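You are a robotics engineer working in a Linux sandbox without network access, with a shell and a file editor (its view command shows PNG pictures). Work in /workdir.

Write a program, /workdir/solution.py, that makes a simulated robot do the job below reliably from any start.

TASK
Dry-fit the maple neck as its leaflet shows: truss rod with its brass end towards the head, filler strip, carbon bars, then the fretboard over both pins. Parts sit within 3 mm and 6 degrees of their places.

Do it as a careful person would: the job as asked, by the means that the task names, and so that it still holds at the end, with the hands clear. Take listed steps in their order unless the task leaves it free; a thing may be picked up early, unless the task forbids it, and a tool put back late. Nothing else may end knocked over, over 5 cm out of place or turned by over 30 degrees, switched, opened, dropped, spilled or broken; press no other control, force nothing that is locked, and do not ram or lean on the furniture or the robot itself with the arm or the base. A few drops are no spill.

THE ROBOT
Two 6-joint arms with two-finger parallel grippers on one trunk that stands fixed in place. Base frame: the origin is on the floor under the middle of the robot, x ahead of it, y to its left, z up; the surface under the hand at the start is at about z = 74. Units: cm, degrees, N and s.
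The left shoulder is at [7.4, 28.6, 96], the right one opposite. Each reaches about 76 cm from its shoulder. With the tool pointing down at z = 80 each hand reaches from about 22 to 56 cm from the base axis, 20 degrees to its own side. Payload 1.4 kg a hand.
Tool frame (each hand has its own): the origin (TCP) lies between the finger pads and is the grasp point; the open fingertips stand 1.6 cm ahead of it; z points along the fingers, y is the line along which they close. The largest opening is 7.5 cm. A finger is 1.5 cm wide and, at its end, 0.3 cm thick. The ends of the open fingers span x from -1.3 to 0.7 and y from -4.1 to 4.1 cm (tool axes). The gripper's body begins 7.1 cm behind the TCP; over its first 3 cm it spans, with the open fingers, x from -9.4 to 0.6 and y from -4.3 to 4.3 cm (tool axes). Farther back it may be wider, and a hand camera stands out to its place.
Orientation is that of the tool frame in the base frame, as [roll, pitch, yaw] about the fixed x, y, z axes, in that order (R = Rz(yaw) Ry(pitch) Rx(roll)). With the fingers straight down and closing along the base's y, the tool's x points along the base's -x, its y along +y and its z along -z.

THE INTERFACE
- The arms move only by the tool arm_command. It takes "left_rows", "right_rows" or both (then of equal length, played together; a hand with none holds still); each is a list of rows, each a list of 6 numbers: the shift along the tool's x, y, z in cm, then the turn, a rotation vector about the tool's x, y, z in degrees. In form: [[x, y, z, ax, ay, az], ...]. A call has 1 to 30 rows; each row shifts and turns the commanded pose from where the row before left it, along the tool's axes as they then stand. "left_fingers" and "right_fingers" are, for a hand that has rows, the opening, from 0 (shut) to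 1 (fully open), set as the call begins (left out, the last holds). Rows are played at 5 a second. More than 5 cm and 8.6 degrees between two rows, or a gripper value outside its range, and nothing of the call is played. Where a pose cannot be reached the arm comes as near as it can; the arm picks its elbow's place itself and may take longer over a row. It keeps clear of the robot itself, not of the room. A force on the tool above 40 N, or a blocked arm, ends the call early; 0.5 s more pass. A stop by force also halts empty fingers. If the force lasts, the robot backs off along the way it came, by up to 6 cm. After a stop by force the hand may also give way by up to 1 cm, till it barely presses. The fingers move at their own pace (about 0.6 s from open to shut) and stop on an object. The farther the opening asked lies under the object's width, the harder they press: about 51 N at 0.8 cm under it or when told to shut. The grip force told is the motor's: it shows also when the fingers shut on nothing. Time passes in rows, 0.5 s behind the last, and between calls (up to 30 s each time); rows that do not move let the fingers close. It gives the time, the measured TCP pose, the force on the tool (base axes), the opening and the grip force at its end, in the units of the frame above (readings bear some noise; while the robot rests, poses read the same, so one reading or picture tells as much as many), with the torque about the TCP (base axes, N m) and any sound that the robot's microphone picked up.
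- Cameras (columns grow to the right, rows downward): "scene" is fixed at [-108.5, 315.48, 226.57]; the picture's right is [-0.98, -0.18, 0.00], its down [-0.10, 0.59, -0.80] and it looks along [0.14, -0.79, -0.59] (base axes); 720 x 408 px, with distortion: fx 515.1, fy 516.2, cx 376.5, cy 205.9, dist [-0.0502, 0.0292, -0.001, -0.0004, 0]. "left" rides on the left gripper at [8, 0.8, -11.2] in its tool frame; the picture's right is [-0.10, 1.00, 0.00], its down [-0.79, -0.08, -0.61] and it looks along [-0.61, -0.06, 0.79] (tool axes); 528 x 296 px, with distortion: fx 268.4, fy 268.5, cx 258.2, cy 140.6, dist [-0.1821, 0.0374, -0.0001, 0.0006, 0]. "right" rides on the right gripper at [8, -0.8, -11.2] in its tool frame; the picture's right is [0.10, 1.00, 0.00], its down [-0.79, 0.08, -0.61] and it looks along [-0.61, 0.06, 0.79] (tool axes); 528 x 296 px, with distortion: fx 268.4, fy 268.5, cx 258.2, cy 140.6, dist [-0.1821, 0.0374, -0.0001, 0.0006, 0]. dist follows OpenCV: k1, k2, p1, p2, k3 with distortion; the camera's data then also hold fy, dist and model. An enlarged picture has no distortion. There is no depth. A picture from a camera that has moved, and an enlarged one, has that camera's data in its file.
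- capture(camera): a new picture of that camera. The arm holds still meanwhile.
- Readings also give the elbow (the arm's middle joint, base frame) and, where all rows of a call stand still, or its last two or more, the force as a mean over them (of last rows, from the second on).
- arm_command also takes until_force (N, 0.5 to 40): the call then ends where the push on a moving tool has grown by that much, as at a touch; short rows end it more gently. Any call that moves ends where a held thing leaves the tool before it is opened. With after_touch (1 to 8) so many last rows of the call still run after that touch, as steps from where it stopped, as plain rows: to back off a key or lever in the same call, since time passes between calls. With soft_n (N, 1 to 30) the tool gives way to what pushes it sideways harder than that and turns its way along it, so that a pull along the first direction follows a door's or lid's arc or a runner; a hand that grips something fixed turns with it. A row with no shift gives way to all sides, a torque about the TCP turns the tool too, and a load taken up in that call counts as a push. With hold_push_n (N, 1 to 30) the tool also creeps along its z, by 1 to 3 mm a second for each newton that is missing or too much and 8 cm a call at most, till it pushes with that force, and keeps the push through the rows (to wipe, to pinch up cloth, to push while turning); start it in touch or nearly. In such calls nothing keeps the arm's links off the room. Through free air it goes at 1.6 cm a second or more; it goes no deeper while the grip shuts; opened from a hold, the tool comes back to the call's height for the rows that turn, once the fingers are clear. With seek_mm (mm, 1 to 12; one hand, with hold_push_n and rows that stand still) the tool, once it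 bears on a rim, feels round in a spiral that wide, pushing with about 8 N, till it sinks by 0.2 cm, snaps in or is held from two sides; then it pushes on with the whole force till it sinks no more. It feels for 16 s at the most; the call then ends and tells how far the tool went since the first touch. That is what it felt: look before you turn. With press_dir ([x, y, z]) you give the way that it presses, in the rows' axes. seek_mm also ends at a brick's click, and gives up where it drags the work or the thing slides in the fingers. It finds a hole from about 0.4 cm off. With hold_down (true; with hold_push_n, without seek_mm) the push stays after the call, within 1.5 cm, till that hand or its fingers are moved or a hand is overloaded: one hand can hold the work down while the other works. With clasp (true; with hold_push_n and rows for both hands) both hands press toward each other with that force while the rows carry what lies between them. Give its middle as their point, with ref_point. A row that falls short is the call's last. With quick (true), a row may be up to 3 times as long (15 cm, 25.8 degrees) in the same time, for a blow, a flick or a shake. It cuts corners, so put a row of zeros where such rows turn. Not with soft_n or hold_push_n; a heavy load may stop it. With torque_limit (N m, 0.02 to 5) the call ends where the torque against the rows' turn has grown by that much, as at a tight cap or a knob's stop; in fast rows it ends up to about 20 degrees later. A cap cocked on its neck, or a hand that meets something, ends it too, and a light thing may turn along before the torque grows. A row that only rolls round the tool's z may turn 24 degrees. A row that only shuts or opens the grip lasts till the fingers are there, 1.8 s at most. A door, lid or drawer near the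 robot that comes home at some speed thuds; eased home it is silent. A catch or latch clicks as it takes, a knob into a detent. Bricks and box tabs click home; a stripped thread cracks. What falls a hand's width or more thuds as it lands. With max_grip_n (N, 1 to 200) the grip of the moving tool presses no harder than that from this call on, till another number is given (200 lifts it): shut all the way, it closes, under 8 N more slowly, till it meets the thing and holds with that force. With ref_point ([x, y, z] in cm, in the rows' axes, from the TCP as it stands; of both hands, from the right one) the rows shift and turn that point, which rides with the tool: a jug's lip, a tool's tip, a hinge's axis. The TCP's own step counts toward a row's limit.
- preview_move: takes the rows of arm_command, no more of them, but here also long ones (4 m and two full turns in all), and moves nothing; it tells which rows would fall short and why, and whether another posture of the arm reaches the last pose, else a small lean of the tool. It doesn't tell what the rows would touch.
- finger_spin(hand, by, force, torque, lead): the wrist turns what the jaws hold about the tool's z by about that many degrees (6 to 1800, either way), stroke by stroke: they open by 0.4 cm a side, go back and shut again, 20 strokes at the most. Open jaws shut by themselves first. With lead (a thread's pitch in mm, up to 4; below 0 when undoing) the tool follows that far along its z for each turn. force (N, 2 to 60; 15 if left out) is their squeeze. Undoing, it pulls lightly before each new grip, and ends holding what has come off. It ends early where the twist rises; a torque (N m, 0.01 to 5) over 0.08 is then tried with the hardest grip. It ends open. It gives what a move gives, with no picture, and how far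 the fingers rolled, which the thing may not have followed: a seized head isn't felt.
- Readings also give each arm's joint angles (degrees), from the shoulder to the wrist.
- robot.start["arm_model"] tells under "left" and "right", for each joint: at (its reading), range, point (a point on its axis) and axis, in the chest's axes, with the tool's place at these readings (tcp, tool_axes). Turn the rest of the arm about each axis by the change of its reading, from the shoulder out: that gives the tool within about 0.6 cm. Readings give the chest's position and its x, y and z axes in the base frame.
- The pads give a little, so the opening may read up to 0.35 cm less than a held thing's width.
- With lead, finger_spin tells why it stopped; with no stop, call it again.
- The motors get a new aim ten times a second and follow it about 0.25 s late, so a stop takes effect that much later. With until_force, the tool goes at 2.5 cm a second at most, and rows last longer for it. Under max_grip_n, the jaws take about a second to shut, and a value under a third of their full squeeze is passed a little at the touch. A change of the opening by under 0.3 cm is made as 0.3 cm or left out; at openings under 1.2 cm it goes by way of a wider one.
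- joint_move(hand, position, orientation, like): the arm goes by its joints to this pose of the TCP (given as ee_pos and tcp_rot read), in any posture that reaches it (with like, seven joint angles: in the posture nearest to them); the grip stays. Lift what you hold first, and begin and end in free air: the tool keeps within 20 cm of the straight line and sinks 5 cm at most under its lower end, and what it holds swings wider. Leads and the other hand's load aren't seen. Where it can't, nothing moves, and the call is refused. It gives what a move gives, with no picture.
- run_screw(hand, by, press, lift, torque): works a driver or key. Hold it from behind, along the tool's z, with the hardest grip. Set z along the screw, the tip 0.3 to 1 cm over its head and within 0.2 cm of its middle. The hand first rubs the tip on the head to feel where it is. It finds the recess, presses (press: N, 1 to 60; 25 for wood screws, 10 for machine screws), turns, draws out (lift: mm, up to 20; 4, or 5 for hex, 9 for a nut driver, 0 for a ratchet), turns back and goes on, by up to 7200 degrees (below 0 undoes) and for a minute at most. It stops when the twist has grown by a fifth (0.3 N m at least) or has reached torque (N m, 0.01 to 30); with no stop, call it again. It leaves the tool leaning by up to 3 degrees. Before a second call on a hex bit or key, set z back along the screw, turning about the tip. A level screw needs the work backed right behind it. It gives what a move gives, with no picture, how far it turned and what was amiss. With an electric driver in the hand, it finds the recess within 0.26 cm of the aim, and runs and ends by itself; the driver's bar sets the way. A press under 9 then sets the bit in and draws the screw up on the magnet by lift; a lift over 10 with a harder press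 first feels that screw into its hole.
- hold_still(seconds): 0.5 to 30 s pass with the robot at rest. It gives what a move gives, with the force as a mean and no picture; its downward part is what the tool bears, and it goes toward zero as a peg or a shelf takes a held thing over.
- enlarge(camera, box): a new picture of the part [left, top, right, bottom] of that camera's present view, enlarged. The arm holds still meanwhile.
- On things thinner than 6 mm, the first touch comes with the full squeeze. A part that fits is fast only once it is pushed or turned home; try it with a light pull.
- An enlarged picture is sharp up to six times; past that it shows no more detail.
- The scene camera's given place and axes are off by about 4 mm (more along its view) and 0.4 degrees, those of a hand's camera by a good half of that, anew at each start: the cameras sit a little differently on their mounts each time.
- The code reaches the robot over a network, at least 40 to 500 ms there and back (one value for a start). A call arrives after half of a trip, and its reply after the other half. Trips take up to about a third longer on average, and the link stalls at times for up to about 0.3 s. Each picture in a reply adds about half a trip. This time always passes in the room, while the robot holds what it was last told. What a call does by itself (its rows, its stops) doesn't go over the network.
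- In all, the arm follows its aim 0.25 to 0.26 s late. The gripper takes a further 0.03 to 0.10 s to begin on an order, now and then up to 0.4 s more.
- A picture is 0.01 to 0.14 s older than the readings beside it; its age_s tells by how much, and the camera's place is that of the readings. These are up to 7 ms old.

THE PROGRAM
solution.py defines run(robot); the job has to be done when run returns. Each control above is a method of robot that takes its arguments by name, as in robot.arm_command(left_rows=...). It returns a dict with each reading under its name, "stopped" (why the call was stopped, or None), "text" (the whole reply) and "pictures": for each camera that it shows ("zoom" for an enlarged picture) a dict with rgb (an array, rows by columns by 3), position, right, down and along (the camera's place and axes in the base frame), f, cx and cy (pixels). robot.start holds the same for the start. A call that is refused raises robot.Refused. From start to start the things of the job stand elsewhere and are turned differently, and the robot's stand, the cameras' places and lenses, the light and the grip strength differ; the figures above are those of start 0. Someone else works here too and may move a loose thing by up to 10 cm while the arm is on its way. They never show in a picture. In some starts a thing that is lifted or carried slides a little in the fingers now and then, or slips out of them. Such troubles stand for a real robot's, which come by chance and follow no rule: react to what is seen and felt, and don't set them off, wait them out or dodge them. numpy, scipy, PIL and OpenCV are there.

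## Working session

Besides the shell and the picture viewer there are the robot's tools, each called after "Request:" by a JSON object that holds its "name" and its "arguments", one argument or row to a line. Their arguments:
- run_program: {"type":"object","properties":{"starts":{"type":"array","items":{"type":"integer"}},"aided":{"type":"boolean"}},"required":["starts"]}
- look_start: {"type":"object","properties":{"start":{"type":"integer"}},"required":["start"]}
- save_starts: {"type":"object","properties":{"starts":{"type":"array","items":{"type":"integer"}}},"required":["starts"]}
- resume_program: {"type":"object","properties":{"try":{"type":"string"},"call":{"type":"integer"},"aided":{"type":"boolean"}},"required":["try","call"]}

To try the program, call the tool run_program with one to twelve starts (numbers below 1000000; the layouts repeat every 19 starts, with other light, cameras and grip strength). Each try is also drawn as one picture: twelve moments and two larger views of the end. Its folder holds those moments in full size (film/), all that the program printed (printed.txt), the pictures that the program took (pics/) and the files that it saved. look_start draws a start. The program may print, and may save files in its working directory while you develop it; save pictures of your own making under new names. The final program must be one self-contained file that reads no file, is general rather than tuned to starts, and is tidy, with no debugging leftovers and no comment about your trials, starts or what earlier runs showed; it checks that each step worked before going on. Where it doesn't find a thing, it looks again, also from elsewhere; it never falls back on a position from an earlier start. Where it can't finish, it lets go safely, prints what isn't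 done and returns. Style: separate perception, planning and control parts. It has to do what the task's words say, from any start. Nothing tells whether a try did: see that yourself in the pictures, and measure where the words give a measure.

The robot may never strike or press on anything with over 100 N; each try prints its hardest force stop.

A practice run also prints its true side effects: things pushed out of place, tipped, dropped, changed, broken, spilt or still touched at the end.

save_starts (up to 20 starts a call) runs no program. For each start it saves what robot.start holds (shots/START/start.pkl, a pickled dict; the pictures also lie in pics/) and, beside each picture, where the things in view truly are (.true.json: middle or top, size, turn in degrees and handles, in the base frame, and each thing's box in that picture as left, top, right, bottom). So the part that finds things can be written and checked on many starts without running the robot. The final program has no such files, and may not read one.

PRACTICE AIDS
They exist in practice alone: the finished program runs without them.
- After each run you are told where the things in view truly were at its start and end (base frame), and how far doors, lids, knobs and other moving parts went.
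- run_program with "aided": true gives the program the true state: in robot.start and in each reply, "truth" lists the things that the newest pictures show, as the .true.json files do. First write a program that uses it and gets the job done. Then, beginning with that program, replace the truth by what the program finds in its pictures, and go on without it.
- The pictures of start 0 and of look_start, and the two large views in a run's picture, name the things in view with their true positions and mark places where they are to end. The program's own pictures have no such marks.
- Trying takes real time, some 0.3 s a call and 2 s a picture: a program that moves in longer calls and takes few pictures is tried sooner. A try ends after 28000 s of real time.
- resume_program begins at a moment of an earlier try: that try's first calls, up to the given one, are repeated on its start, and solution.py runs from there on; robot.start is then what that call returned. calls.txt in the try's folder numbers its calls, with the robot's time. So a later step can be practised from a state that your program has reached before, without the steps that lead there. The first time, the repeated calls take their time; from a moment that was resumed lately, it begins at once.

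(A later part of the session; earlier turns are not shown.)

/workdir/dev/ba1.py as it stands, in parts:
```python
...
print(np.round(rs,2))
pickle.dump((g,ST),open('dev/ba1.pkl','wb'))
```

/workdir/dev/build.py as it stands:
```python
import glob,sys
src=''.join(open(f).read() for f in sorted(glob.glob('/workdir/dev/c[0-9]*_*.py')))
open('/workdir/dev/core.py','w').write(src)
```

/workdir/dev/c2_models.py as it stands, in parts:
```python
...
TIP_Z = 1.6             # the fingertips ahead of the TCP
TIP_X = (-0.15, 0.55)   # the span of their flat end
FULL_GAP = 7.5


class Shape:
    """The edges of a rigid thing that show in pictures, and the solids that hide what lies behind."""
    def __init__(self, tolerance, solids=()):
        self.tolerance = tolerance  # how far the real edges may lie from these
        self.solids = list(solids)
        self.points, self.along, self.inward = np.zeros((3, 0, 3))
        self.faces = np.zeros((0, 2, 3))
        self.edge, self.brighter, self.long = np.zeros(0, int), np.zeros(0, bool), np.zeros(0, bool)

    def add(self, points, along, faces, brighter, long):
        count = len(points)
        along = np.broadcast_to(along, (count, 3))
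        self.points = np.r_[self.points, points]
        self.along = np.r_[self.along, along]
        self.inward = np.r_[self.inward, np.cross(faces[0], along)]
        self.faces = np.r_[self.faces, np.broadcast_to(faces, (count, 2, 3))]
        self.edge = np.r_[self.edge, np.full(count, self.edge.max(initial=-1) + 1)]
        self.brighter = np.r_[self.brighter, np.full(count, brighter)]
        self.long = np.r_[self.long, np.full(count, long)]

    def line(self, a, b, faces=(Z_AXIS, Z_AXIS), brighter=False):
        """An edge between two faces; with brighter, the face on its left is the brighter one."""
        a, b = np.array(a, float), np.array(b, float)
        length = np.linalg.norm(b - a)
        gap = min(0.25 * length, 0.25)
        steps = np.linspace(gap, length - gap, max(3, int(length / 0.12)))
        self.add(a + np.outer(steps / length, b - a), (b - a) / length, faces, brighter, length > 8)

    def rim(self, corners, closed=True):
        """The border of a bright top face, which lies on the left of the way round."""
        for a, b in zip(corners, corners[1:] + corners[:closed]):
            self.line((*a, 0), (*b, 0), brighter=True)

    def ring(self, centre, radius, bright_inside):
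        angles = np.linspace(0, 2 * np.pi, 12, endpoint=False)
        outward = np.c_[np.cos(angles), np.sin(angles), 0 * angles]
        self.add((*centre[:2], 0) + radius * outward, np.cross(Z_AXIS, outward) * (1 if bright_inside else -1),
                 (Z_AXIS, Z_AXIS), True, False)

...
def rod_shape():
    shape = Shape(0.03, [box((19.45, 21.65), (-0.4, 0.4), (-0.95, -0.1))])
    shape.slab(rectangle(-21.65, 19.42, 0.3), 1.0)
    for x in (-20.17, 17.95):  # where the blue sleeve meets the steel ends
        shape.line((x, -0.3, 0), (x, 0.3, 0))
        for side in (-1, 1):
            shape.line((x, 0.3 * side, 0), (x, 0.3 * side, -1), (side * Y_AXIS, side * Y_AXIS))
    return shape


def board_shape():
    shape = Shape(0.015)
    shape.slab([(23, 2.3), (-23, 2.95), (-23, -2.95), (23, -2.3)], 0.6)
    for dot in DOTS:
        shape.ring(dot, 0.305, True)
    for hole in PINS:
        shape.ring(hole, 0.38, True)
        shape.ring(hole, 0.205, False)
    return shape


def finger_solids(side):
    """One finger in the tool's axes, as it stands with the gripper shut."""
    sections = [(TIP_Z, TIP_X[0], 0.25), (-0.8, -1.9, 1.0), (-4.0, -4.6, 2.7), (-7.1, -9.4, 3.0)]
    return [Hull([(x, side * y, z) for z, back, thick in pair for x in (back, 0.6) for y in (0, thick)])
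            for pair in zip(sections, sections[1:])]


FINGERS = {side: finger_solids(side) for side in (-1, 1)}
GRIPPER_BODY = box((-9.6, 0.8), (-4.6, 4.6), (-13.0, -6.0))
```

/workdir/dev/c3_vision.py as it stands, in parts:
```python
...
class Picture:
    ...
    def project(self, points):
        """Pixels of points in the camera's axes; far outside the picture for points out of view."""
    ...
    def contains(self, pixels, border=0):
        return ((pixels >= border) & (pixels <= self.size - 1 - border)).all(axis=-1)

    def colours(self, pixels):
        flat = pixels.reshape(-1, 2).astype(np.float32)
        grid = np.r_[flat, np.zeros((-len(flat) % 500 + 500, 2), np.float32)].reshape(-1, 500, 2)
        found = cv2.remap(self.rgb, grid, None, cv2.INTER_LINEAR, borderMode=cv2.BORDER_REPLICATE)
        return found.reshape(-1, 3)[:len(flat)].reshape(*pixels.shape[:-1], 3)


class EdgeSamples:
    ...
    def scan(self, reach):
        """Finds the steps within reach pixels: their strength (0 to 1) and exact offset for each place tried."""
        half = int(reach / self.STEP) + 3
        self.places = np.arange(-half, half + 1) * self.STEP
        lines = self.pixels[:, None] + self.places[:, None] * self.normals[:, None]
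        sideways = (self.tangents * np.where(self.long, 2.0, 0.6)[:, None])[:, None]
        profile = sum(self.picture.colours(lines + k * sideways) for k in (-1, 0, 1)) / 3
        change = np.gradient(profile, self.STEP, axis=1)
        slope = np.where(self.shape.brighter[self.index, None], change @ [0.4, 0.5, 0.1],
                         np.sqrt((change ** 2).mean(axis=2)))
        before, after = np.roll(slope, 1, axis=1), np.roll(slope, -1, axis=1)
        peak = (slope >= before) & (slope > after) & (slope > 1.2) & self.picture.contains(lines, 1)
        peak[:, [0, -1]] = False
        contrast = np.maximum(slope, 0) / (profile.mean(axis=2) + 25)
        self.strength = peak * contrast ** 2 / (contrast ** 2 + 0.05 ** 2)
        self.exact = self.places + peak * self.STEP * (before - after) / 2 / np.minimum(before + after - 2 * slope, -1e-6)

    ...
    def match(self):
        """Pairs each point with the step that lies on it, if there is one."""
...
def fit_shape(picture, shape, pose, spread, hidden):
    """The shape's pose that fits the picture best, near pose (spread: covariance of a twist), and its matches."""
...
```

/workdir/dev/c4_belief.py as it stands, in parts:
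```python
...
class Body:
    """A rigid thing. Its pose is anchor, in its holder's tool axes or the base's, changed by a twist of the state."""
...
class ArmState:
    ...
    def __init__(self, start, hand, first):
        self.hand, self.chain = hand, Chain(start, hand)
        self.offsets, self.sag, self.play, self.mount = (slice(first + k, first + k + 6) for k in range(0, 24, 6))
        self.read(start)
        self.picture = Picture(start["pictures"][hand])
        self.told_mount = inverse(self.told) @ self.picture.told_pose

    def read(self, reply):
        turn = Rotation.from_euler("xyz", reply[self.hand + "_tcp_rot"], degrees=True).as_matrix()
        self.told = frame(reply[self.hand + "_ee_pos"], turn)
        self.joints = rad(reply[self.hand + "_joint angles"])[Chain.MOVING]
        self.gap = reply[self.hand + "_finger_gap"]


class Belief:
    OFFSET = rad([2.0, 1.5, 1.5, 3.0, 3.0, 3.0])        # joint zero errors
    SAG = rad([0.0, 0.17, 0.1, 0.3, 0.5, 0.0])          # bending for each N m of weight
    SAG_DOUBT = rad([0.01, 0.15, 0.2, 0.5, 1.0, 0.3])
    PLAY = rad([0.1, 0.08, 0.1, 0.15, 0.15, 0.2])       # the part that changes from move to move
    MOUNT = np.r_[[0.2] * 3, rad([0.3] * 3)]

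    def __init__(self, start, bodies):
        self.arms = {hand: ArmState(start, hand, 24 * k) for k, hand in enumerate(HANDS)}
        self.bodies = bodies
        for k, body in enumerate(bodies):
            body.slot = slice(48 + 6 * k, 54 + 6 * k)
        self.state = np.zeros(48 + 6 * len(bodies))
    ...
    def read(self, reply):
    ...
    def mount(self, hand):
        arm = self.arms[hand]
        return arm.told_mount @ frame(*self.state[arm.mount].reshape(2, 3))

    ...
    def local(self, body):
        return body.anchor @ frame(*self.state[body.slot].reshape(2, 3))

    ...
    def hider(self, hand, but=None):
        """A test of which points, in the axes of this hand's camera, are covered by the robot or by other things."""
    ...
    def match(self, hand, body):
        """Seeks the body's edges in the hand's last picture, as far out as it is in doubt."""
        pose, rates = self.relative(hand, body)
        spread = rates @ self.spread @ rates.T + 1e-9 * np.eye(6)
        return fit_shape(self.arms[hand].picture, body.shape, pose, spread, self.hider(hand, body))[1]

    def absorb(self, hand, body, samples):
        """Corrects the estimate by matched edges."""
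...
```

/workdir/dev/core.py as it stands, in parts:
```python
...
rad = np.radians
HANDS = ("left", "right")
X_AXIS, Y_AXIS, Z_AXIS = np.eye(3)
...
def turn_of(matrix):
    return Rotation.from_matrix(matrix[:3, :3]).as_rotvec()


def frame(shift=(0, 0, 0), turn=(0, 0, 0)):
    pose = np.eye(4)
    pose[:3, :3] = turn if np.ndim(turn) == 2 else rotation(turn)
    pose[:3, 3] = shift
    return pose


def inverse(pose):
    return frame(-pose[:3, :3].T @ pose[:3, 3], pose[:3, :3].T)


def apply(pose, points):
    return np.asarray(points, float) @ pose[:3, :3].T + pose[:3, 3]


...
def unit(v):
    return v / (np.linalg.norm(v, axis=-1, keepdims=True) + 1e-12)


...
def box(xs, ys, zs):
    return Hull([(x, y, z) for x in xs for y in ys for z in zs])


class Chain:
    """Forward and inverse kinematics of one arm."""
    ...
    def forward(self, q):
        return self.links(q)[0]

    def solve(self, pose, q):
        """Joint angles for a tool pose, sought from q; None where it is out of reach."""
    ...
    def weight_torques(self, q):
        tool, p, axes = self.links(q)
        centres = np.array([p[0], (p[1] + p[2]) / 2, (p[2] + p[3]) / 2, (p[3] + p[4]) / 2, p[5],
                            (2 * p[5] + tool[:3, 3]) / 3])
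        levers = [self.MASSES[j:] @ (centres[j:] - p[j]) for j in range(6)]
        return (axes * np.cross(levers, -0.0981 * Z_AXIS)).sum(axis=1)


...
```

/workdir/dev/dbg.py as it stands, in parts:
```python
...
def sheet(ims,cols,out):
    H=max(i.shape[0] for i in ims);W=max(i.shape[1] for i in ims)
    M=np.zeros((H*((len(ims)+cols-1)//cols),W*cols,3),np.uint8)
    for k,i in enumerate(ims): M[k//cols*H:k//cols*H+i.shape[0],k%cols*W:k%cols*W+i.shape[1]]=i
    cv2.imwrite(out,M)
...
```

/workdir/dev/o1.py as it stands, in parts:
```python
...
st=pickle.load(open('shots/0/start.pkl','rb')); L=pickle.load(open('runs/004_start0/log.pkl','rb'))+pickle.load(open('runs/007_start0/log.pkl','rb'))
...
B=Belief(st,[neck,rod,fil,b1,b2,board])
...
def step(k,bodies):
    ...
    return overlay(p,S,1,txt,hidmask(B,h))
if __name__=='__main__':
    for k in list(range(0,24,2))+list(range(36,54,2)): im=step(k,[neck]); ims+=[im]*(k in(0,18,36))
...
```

View /workdir/v/a.png

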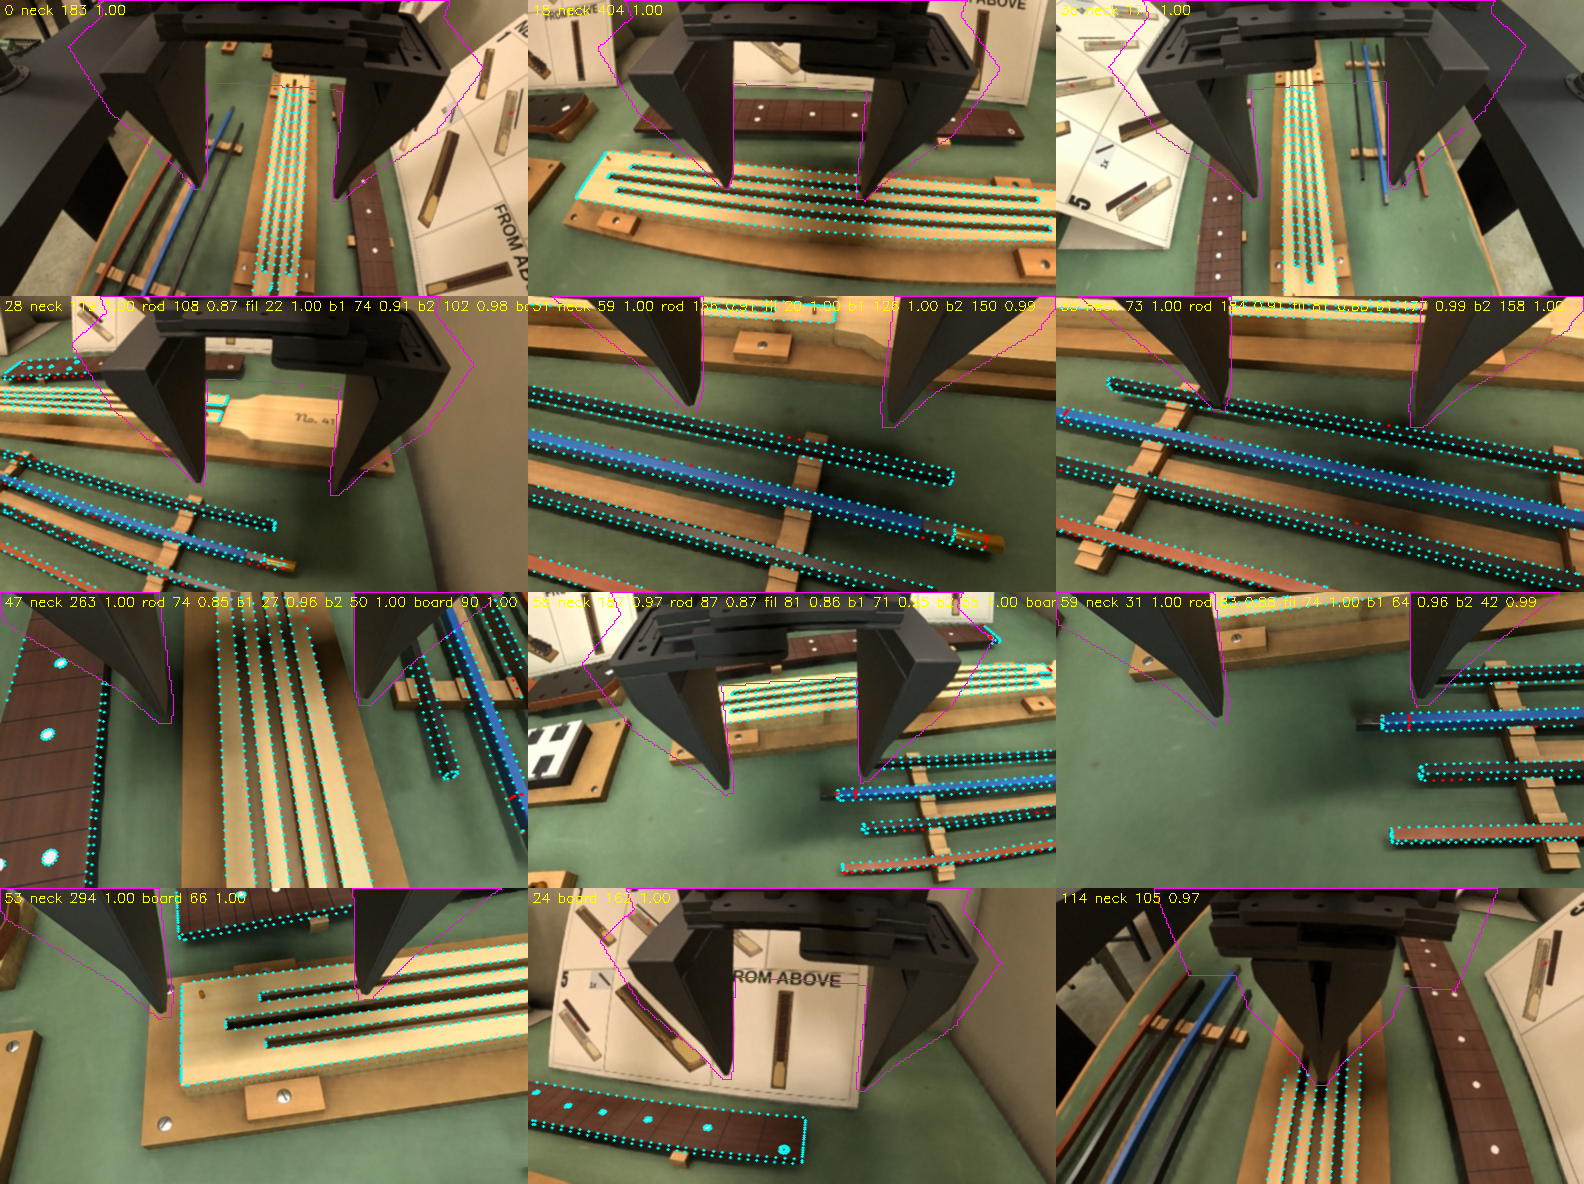

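```bash
cd /workdir; cat > dev/o2.py <<'E'
from o1 import *
from scipy.optimize import least_squares
g,ST=pickle.load(open('dev/ba1.pkl','rb')); CC={k:C for C,ps,(r,k) in ST if r=='7'}
L7=L[60:]
M=B.arms['right'].told_mount
views=[]  # picture, camera pose in nominal right tool frame, gap
for own,oth in((49,51),(54,56),(59,61),(64,66)):
    gap=L7[own]['r']['right_finger_gap']
    views.append((Picture(L7[own+1]['pic']),M,gap,'own'))
    views.append((Picture(L7[oth+2]['pic']),M@inverse(CC[own])@CC[oth],gap,'oth'))
names='dx dy dz xa xa2 xb2 t0 t1 f0 f1 b0 b1'.split()
x0=np.array([0,0,0,-.15,-1.3,.6,.2,.7,.0,.1,0.,.2])
def corners(x,side,gap):
    dx,dy,dz,xa,xa2,xb2,t0,t1,f0,f1,b0,b1=x; z0,z1=1.6,0.
    c=np.array([(xa,0,z0),(.6,0,z0),(.6-f0,t0,z0),(xa+b0,t0,z0),(xa2,0,z1),(xb2,0,z1),(xb2-f1,t1,z1),(xa2+b1,t1,z1)])
    c[:,1]=side*(c[:,1]+gap/2); return c+[dx,dy,dz]
E_=[(0,1),(1,2),(2,3),(3,0),(0,4),(1,5),(2,6),(3,7)]
def draw(x):
    ims=[]
    for p,C,gap,t in views:
        for side in(-1,1):
            u=p.project(apply(inverse(C),corners(x,side,gap))); c=u[:4].mean(0)+[0,35]
            if not p.contains(u[1]): continue
            s=3;A=np.array([[s,0,195-s*c[0]],[0,s,195-s*c[1]]]); im=cv2.warpAffine(((p.rgb/255)**.6*255).astype(np.uint8)[...,::-1],A,(390,390),flags=cv2.INTER_CUBIC)
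            v=u@A[:,:2].T+A[:,2]
            for a,b in E_: cv2.line(im,tuple(np.int32(v[a]*16)),tuple(np.int32(v[b]*16)),(255,255,0) if a in(0,1,4,5) and b in (0,1,4,5) else (0,255,255),1,cv2.LINE_AA,4)
            im=im[::-1,::-1].copy(); cv2.putText(im,f'{t} {side} {gap}',(4,14),0,.5,(0,0,255)); ims.append(im)
    sheet(ims[:16],4,'v/a.png')
if __name__=='__main__':
    print(M); draw(x0)
E
python3 dev/o2.py
```

```text
[[  0.1   -0.79  -0.61   7.94]
 [  1.     0.08   0.06  -0.84]
 [ -0.    -0.61   0.79 -11.24]
 [  0.     0.     0.     1.  ]]
```

View /workdir/v/a.png

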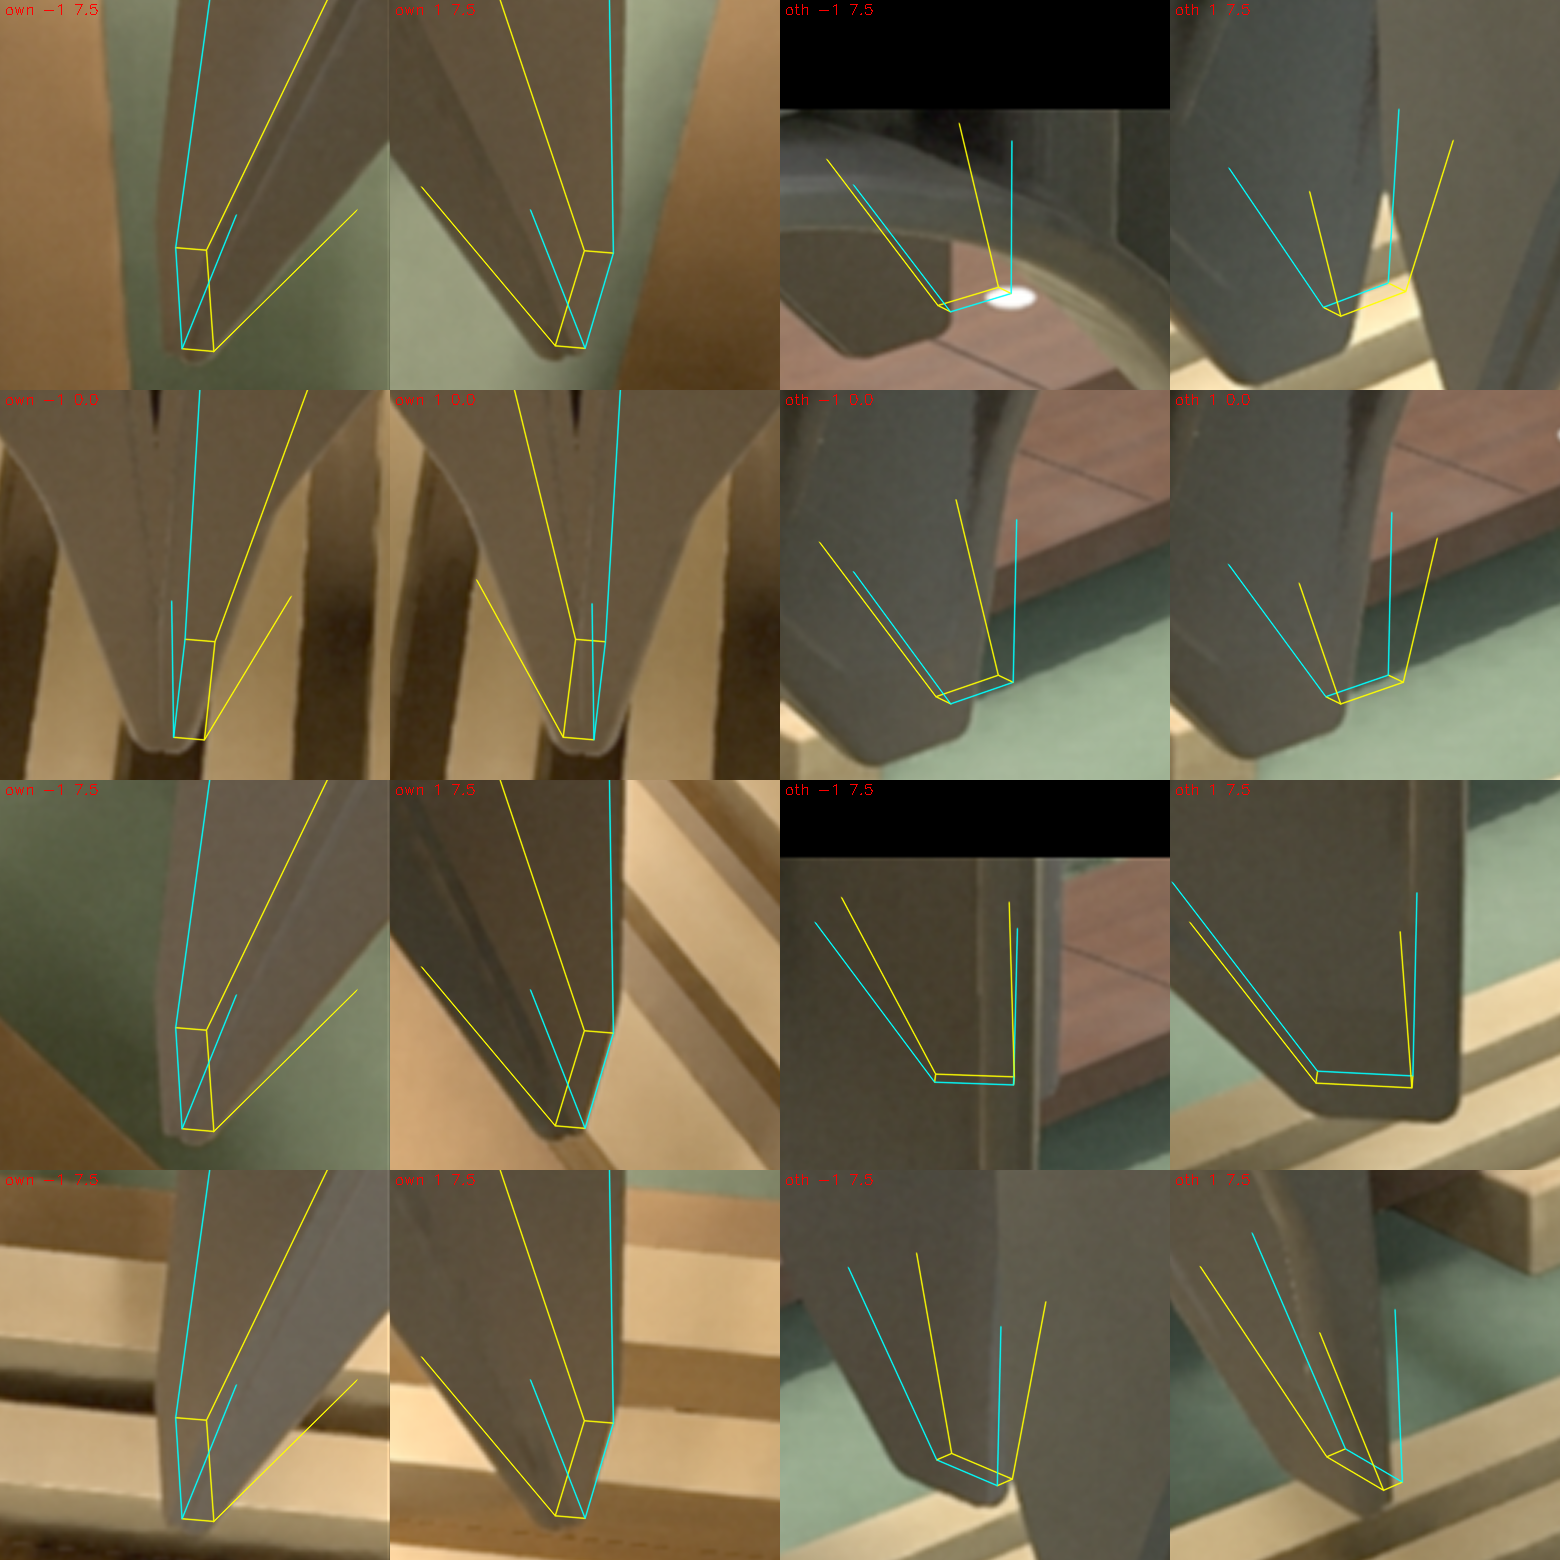

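```bash
cd /workdir; cat > dev/o3.py <<'E'
from o1 import *
from scipy.optimize import least_squares
V=[(Picture(L[k]['pic']),L[k]['hand'],L[k]['r'][L[k]['hand']+'_finger_gap']) for k in [110,120,125,115,3,7,21,23,25,29,31,35,61,65,37,39,41,51,53,55,57,59,91,94,97]]
names='rx ry rz lx ly lz xa slope t0 t1'.split()
x=np.array([0,0,.05,0,0,0,-.35,.75,.2,.6])
def edges(x,h,gap):
    xa,sl,t0,t1=x[6:]; d=x[:3] if h=='right' else x[3:6]; P=[];D=[]
    for side in(-1,1):
        for a,b,n in(((xa+.2,0,1.6),(.4,0,1.6),8),((xa-.3*sl,0,1.3),(xa-1.6*sl,0,0),8),((.6,t0+(t1-t0)*.2,1.28),(.6,t1,0),10),((.6,.05,1.6),(.6,.15,1.6),3))[2*(gap<1):]:
            p=np.linspace(a,b,n); p[:,1]=side*(p[:,1]+gap/2); P.append(p+d); D.append(np.tile(unit(p[-1]-p[0]),(n,1)))
    return np.concatenate(P),np.concatenate(D)
def px(p,h,P): return p.project(apply(inverse(B.arms[h].told_mount),P))
for reach in(10,7,4,3,2):
    O=[]
    for p,h,gap in V:
        P,D=edges(x,h,gap);u=px(p,h,P);n=unit(px(p,h,P+D*.01)-u)@[[0,1],[-1,0]];s=np.arange(-reach,reach+.01,.25)
        pr=p.colours(u[:,None]+s[:,None]*n[:,None]); g=np.linalg.norm(np.gradient(pr,axis=1),axis=2); k=g.argmax(1); ok=p.contains(u,6)&(k>0)&(k<len(s)-1)&(g.max(1)>1.5)
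        O.append((u+s[k][:,None]*n,n,ok))
    f=lambda x:np.concatenate([((px(p,h,edges(x,h,gap)[0])-m)*n).sum(1)[ok] for (p,h,gap),(m,n,ok) in zip(V,O)])
    s=least_squares(f,x,loss='cauchy',f_scale=reach*.2);x=s.x;print(dict(zip(names,x.round(3).tolist())),np.median(abs(s.fun)).round(2),len(s.fun))
ims=[]
for i in(0,3,14,17):
    p,h,gap=V[i];u=px(p,h,edges(x,h,gap)[0])
    for uu in (u[:len(u)//2],u[len(u)//2:]):
        c=uu.mean(0);s=4;A=np.array([[s,0,195-s*c[0]],[0,s,195-s*c[1]]]); im=cv2.warpAffine(((p.rgb/255)**.6*255).astype(np.uint8)[...,::-1],A,(390,390),flags=cv2.INTER_CUBIC)
        for v in uu@A[:,:2].T+A[:,2]: cv2.circle(im,tuple(np.int32(v*16)),24,(255,255,0),-1,cv2.LINE_AA,4)
        ims.append(im[::-1,::-1])
sheet(ims,4,'v/a.png')
E
python3 dev/o3.py
```

```text
{'rx': -0.027, 'ry': 0.085, 'rz': 0.208, 'lx': -0.1, 'ly': 0.143, 'lz': 0.168, 'xa': -0.51, 'slope': 0.885, 't0': 0.28, 't1': 0.551} 0.35 1379
{'rx': -0.028, 'ry': 0.084, 'rz': 0.214, 'lx': -0.103, 'ly': 0.139, 'lz': 0.173, 'xa': -0.543, 'slope': 0.855, 't0': 0.283, 't1': 0.561} 0.24 1390
{'rx': -0.032, 'ry': 0.084, 'rz': 0.213, 'lx': -0.107, 'ly': 0.139, 'lz': 0.177, 'xa': -0.546, 'slope': 0.843, 't0': 0.287, 't1': 0.562} 0.25 1359
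{'rx': -0.038, 'ry': 0.084, 'rz': 0.216, 'lx': -0.114, 'ly': 0.14, 'lz': 0.176, 'xa': -0.539, 'slope': 0.838, 't0': 0.296, 't1': 0.566} 0.25 1355
{'rx': -0.029, 'ry': 0.084, 'rz': 0.214, 'lx': -0.109, 'ly': 0.14, 'lz': 0.178, 'xa': -0.555, 'slope': 0.831, 't0': 0.283, 't1': 0.565} 0.25 1338
```

View /workdir/v/a.png

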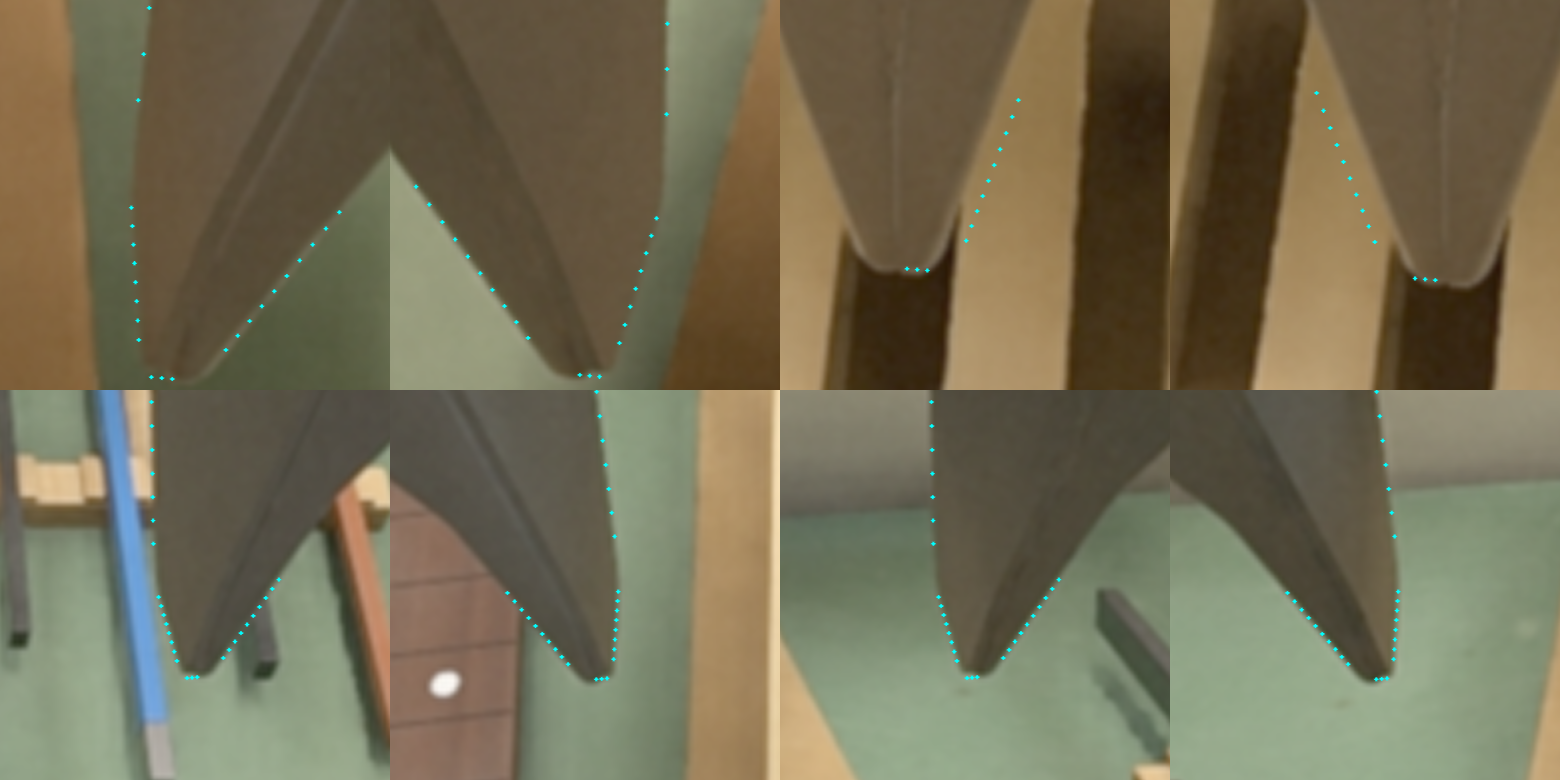

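```bash
cd /workdir; python3 - <<'E'
import re
s=open('dev/c2_models.py').read()
s=s.replace('''TIP_X = (-0.15, 0.55)   # the span of their flat end
FULL_GAP = 7.5
''','''TIP_X = (-0.5, 0.6)     # the span of their flat end
FULL_GAP = 7.5

# How the colour (red, green, blue) changes across an edge, toward its left.
ANY_STEP, BRIGHTER, BLUER, YELLOWER = np.array([(0, 0, 0), (0.4, 0.5, 0.1), (-0.7, 0, 0.7), (0.6, 0, -0.6)])
''')
s=s.replace('''        self.points, self.along, self.inward = np.zeros((3, 0, 3))
        self.faces = np.zeros((0, 2, 3))
        self.edge, self.brighter, self.long = np.zeros(0, int), np.zeros(0, bool), np.zeros(0, bool)

    def add(self, points, along, faces, brighter, long):''','''        self.points, self.along, self.inward, self.step = np.zeros((4, 0, 3))
        self.faces = np.zeros((0, 2, 3))
        self.edge, self.long = np.zeros(0, int), np.zeros(0, bool)

    def add(self, points, along, faces, step, long):''')
s=s.replace("self.brighter = np.r_[self.brighter, np.full(count, brighter)]","self.step = np.r_[self.step, np.tile(step, (count, 1))]")
s=s.replace('''brighter=False):
        """An edge between two faces; with brighter, the face on its left is the brighter one."""''','''step=ANY_STEP):
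        """An edge between two faces, of which the first lies on its left."""''')
s=s.replace("faces, brighter, length > 8)","faces, step, length > 8)")
s=s.replace('''    def rim(self, corners, closed=True):''','''    def rim(self, corners):''').replace("corners[1:] + corners[:closed]","corners[1:] + corners[:1]").replace("brighter=True)","step=BRIGHTER)").replace("(Z_AXIS, Z_AXIS), True, False)","(Z_AXIS, Z_AXIS), BRIGHTER, False)")
a=s.index('    for x in (-20.17, 17.95)'); b=s.index('def board_shape')
s=s[:a]+'''    for x, step in ((-20.15, BLUER), (17.95, -BLUER), (19.47, YELLOWER)):  # steel, blue sleeve, steel, brass
        shape.line((x, 0.3, 0), (x, -0.3, 0), step=step)
        shape.line((x, -0.3, 0), (x, -0.3, -1), (-Y_AXIS, -Y_AXIS), step)
        shape.line((x, 0.3, -1), (x, 0.3, 0), (Y_AXIS, Y_AXIS), step)
    return shape


'''+s[b:]
s=s.replace('''def finger_solids(side):''','''def fingertip_shape():
    """The outline of the fully open fingers' ends, as the hand's own camera sees it."""
    shape = Shape(0.008)
    for side in (-1, 1):
        for a, b in (((-0.45, 0, 1.6), (0.5, 0, 1.6)), ((-0.65, 0, 1.48), (-1.95, 0, -0.08)),
                     ((0.6, 0.3, 1.5), (0.6, 0.6, -0.2)), ((0.6, 0.02, 1.6), (0.6, 0.2, 1.6))):
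            a, b = ((x, side * (y + FULL_GAP / 2), z) for x, y, z in (a, b))
            shape.line(a, b, (-Z_AXIS, X_AXIS))
    return shape


def finger_solids(side):''')
s=s.replace("sections = [(TIP_Z, TIP_X[0], 0.25), (-0.8, -1.9, 1.0), (-4.0, -4.6, 2.7), (-7.1, -9.4, 3.0)]","sections = [(TIP_Z, TIP_X[0], 0.28), (-0.5, -2.3, 0.75), (-4.0, -5.2, 2.3), (-7.1, -9.4, 2.4)]")
s=s.replace("GRIPPER_BODY = box((-9.6, 0.8), (-4.6, 4.6), (-13.0, -6.0))","GRIPPER_BODY = box((-9.6, 0.8), (-4.6, 4.6), (-13.0, -6.7))")
open('dev/c2_models.py','w').write(s)
s=open('dev/c3_vision.py').read()
s=s.replace('''        slope = np.where(self.shape.brighter[self.index, None], change @ [0.4, 0.5, 0.1],
                         np.sqrt((change ** 2).mean(axis=2)))''','''        step = self.shape.step[self.index, None]
        slope = np.where(step.any(axis=2), (change * step).sum(axis=2), np.sqrt((change ** 2).mean(axis=2)))''')
open('dev/c3_vision.py','w').write(s)
s=open('dev/c4_belief.py').read()
s=s.replace('''        self.told_mount = inverse(self.told) @ self.picture.told_pose
''','''        self.told_mount = inverse(self.told) @ self.picture.told_pose
        self.tips = Body("fingertips", fingertip_shape(), (0, 0, 0))
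        self.tips.anchor, self.tips.holder = np.eye(4), hand
''')
s=s.replace("return body.anchor @ frame(*self.state[body.slot].reshape(2, 3))","return body.anchor @ frame(*self.state[body.slot].reshape(2, 3)) if body.slot else body.anchor")
s=s.replace('''        return fit_shape(self.arms[hand].picture, body.shape, pose, spread, self.hider(hand, body))[1]''','''        hidden = self.hider(hand, body) if body.slot else lambda points: np.zeros(len(points), bool)
        return fit_shape(self.arms[hand].picture, body.shape, pose, spread, hidden)[1]''')
s=s.replace("PLAY = rad([0.1, 0.08, 0.1, 0.15, 0.15, 0.2]) ","PLAY = rad([0.2, 0.08, 0.1, 0.15, 0.15, 0.2]) ")
open('dev/c4_belief.py','w').write(s)
E
python3 dev/build.py; cat > dev/o4.py <<'E'
from o1 import *
R=[]
for k in range(19):
    s=pickle.load(open(f'shots/{k}/start.pkl','rb')); b=Belief(s,[])
    for h in HANDS:
        a=b.arms[h]; m=b.match(h,a.tips); b.absorb(h,a.tips,m)
        d=apply(a.told_mount@inverse(b.mount(h)),[0,0,1.6])-[0,0,1.6]; R.append(np.r_[d,m.quality,m.count,a.told_mount[:3,3]])
R=np.array(R); print(R[:8]); print(R[::2].mean(0),R[1::2].mean(0),R[::2].std(0),R[:,3].min())
for h in HANDS:
    c=Chain(st,h); E=[];G=[]
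    for l in L:
        if l['hand']!=h or l['box'] is not None: continue
        a=B.arms[h]; a.read(l['r']); d=inverse(c.forward(a.joints))@a.told; E.append(np.r_[d[:3,3],np.degrees(turn_of(d))])
        qc=c.solve(l['cmd'],a.joints); q=c.solve(a.told,a.joints)
        if qc is not None and q is not None:
            G.append(np.r_[np.degrees(qc-q),np.sign(q-qp) if G else np.zeros(6),c.weight_torques(q)]); qp=q
    print(h,np.abs(E).max(0),np.std(E,0)); G=np.array(G)[1:]
    for j in range(6):
        A=np.c_[np.ones(len(G)),G[:,6+j]]; w=np.linalg.lstsq(A,G[:,j],rcond=None)[0]; print(j,w,np.median(abs(G[:,j]-A@w)).round(2),G[:14,j]*G[:14,6+j])
print(st['arm_model']['right']['range'],st['arm_model']['left']['range'])
E
python3 dev/o4.py
```

```text
[[ -0.11   0.13   0.14   1.    47.     7.93   0.81 -11.19]
 [ -0.04   0.08   0.17   1.    47.     7.94  -0.84 -11.24]
 [  0.05  -0.06  -0.26   0.99  49.     7.88   0.79 -11.21]
 [  0.18  -0.14  -0.25   1.    49.     7.98  -0.85 -11.23]
 [  0.22   0.13  -0.15   1.    49.     7.98   0.79 -11.2 ]
 [ -0.77   0.26   0.38   1.    46.     7.85  -0.73 -11.2 ]
 [  0.15  -0.14   0.03   0.97  47.     7.9    0.8  -11.19]
 [  0.02  -0.3   -0.05   0.99  47.     7.95  -0.86 -11.28]]
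[  0.    -0.05  -0.07   0.98  47.79   7.94   0.78 -11.19] [  0.05  -0.02  -0.16   0.99  47.95   7.96  -0.79 -11.26] [0.14 0.14 0.2  0.02 0.83 0.03 0.03 0.02] 0.9241004774339109
left [0.06 0.07 0.06 0.1  0.1  0.12] [0.03 0.03 0.02 0.05 0.05 0.05]
0 [0.07 0.17] 0.13 [ 0.2   0.41  0.29  0.38  0.19  0.3   0.29  0.07  0.34  0.14  0.3  -0.25  0.32  0.36]
1 [-0.06  0.68] 0.21 [ 0.87  0.56  0.65  1.23  0.82  1.12  1.13  0.59  0.81  0.77  0.55  0.59 -1.17  0.72]
2 [-0.21  0.34] 0.17 [-0.17 -0.19  0.45  0.64  0.47  0.53  0.48  0.76  0.37 -0.69  0.2   0.44  0.39 -0.04]
3 [-0.04  0.35] 0.24 [ 0.13  0.29  0.64  0.67  0.5   0.62  0.49 -0.37  0.86  0.41  0.54  0.1   0.55 -0.12]
4 [0.08 0.27] 0.38 [ 0.1  -0.18 -0.24  0.65  0.6   0.66  0.51 -0.36  0.44  0.76  0.46  0.63  0.28  0.72]
5 [-0.05  0.44] 0.11 [0.3  0.61 0.49 0.67 0.69 0.48 0.37 0.52 0.45 0.22 0.5  0.49 0.11 0.48]
right [0.07 0.07 0.07 0.1  0.1  0.12] [0.03 0.03 0.02 0.05 0.04 0.05]
0 [-0.    0.22] 0.1 [ 0.28  0.29  0.24  0.33  0.14 -0.12  0.12 -0.09  0.34  0.12  0.18  0.1   0.1   0.32]
1 [-0.1   0.64] 0.22 [0.57 0.74 1.16 0.74 0.84 1.05 0.75 1.23 0.77 0.88 0.9  0.8  0.38 0.63]
2 [0.09 0.36] 0.25 [0.27 0.2  1.36 0.39 0.42 0.8  0.12 0.42 0.3  0.54 0.66 0.51 0.65 0.41]
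3 [-0.2   0.38] 0.2 [0.34 0.38 0.41 0.19 0.1  0.2  0.93 0.75 0.33 0.52 0.77 0.53 1.28 0.52]
4 [0.13 0.25] 0.23 [ 0.19 -0.31 -0.4   0.6   0.51  0.83  0.55  0.44  0.41  0.28  0.03  0.44  0.47  0.4 ]
5 [-0.07  0.39] 0.12 [0.39 0.69 0.64 0.67 0.24 0.23 0.39 0.52 0.26 0.61 0.58 0.26 0.21 0.42]
[[-148.0, 173.0], [-88.0, 118.0], [0.0, 0.0], [2.0, 175.0], [-88.0, 88.0], [2.0, 178.0], [-118.0, 118.0]] [[-148.0, 173.0], [-88.0, 118.0], [0.0, 0.0], [2.0, 175.0], [-88.0, 88.0], [2.0, 178.0], [-118.0, 118.0]]
```

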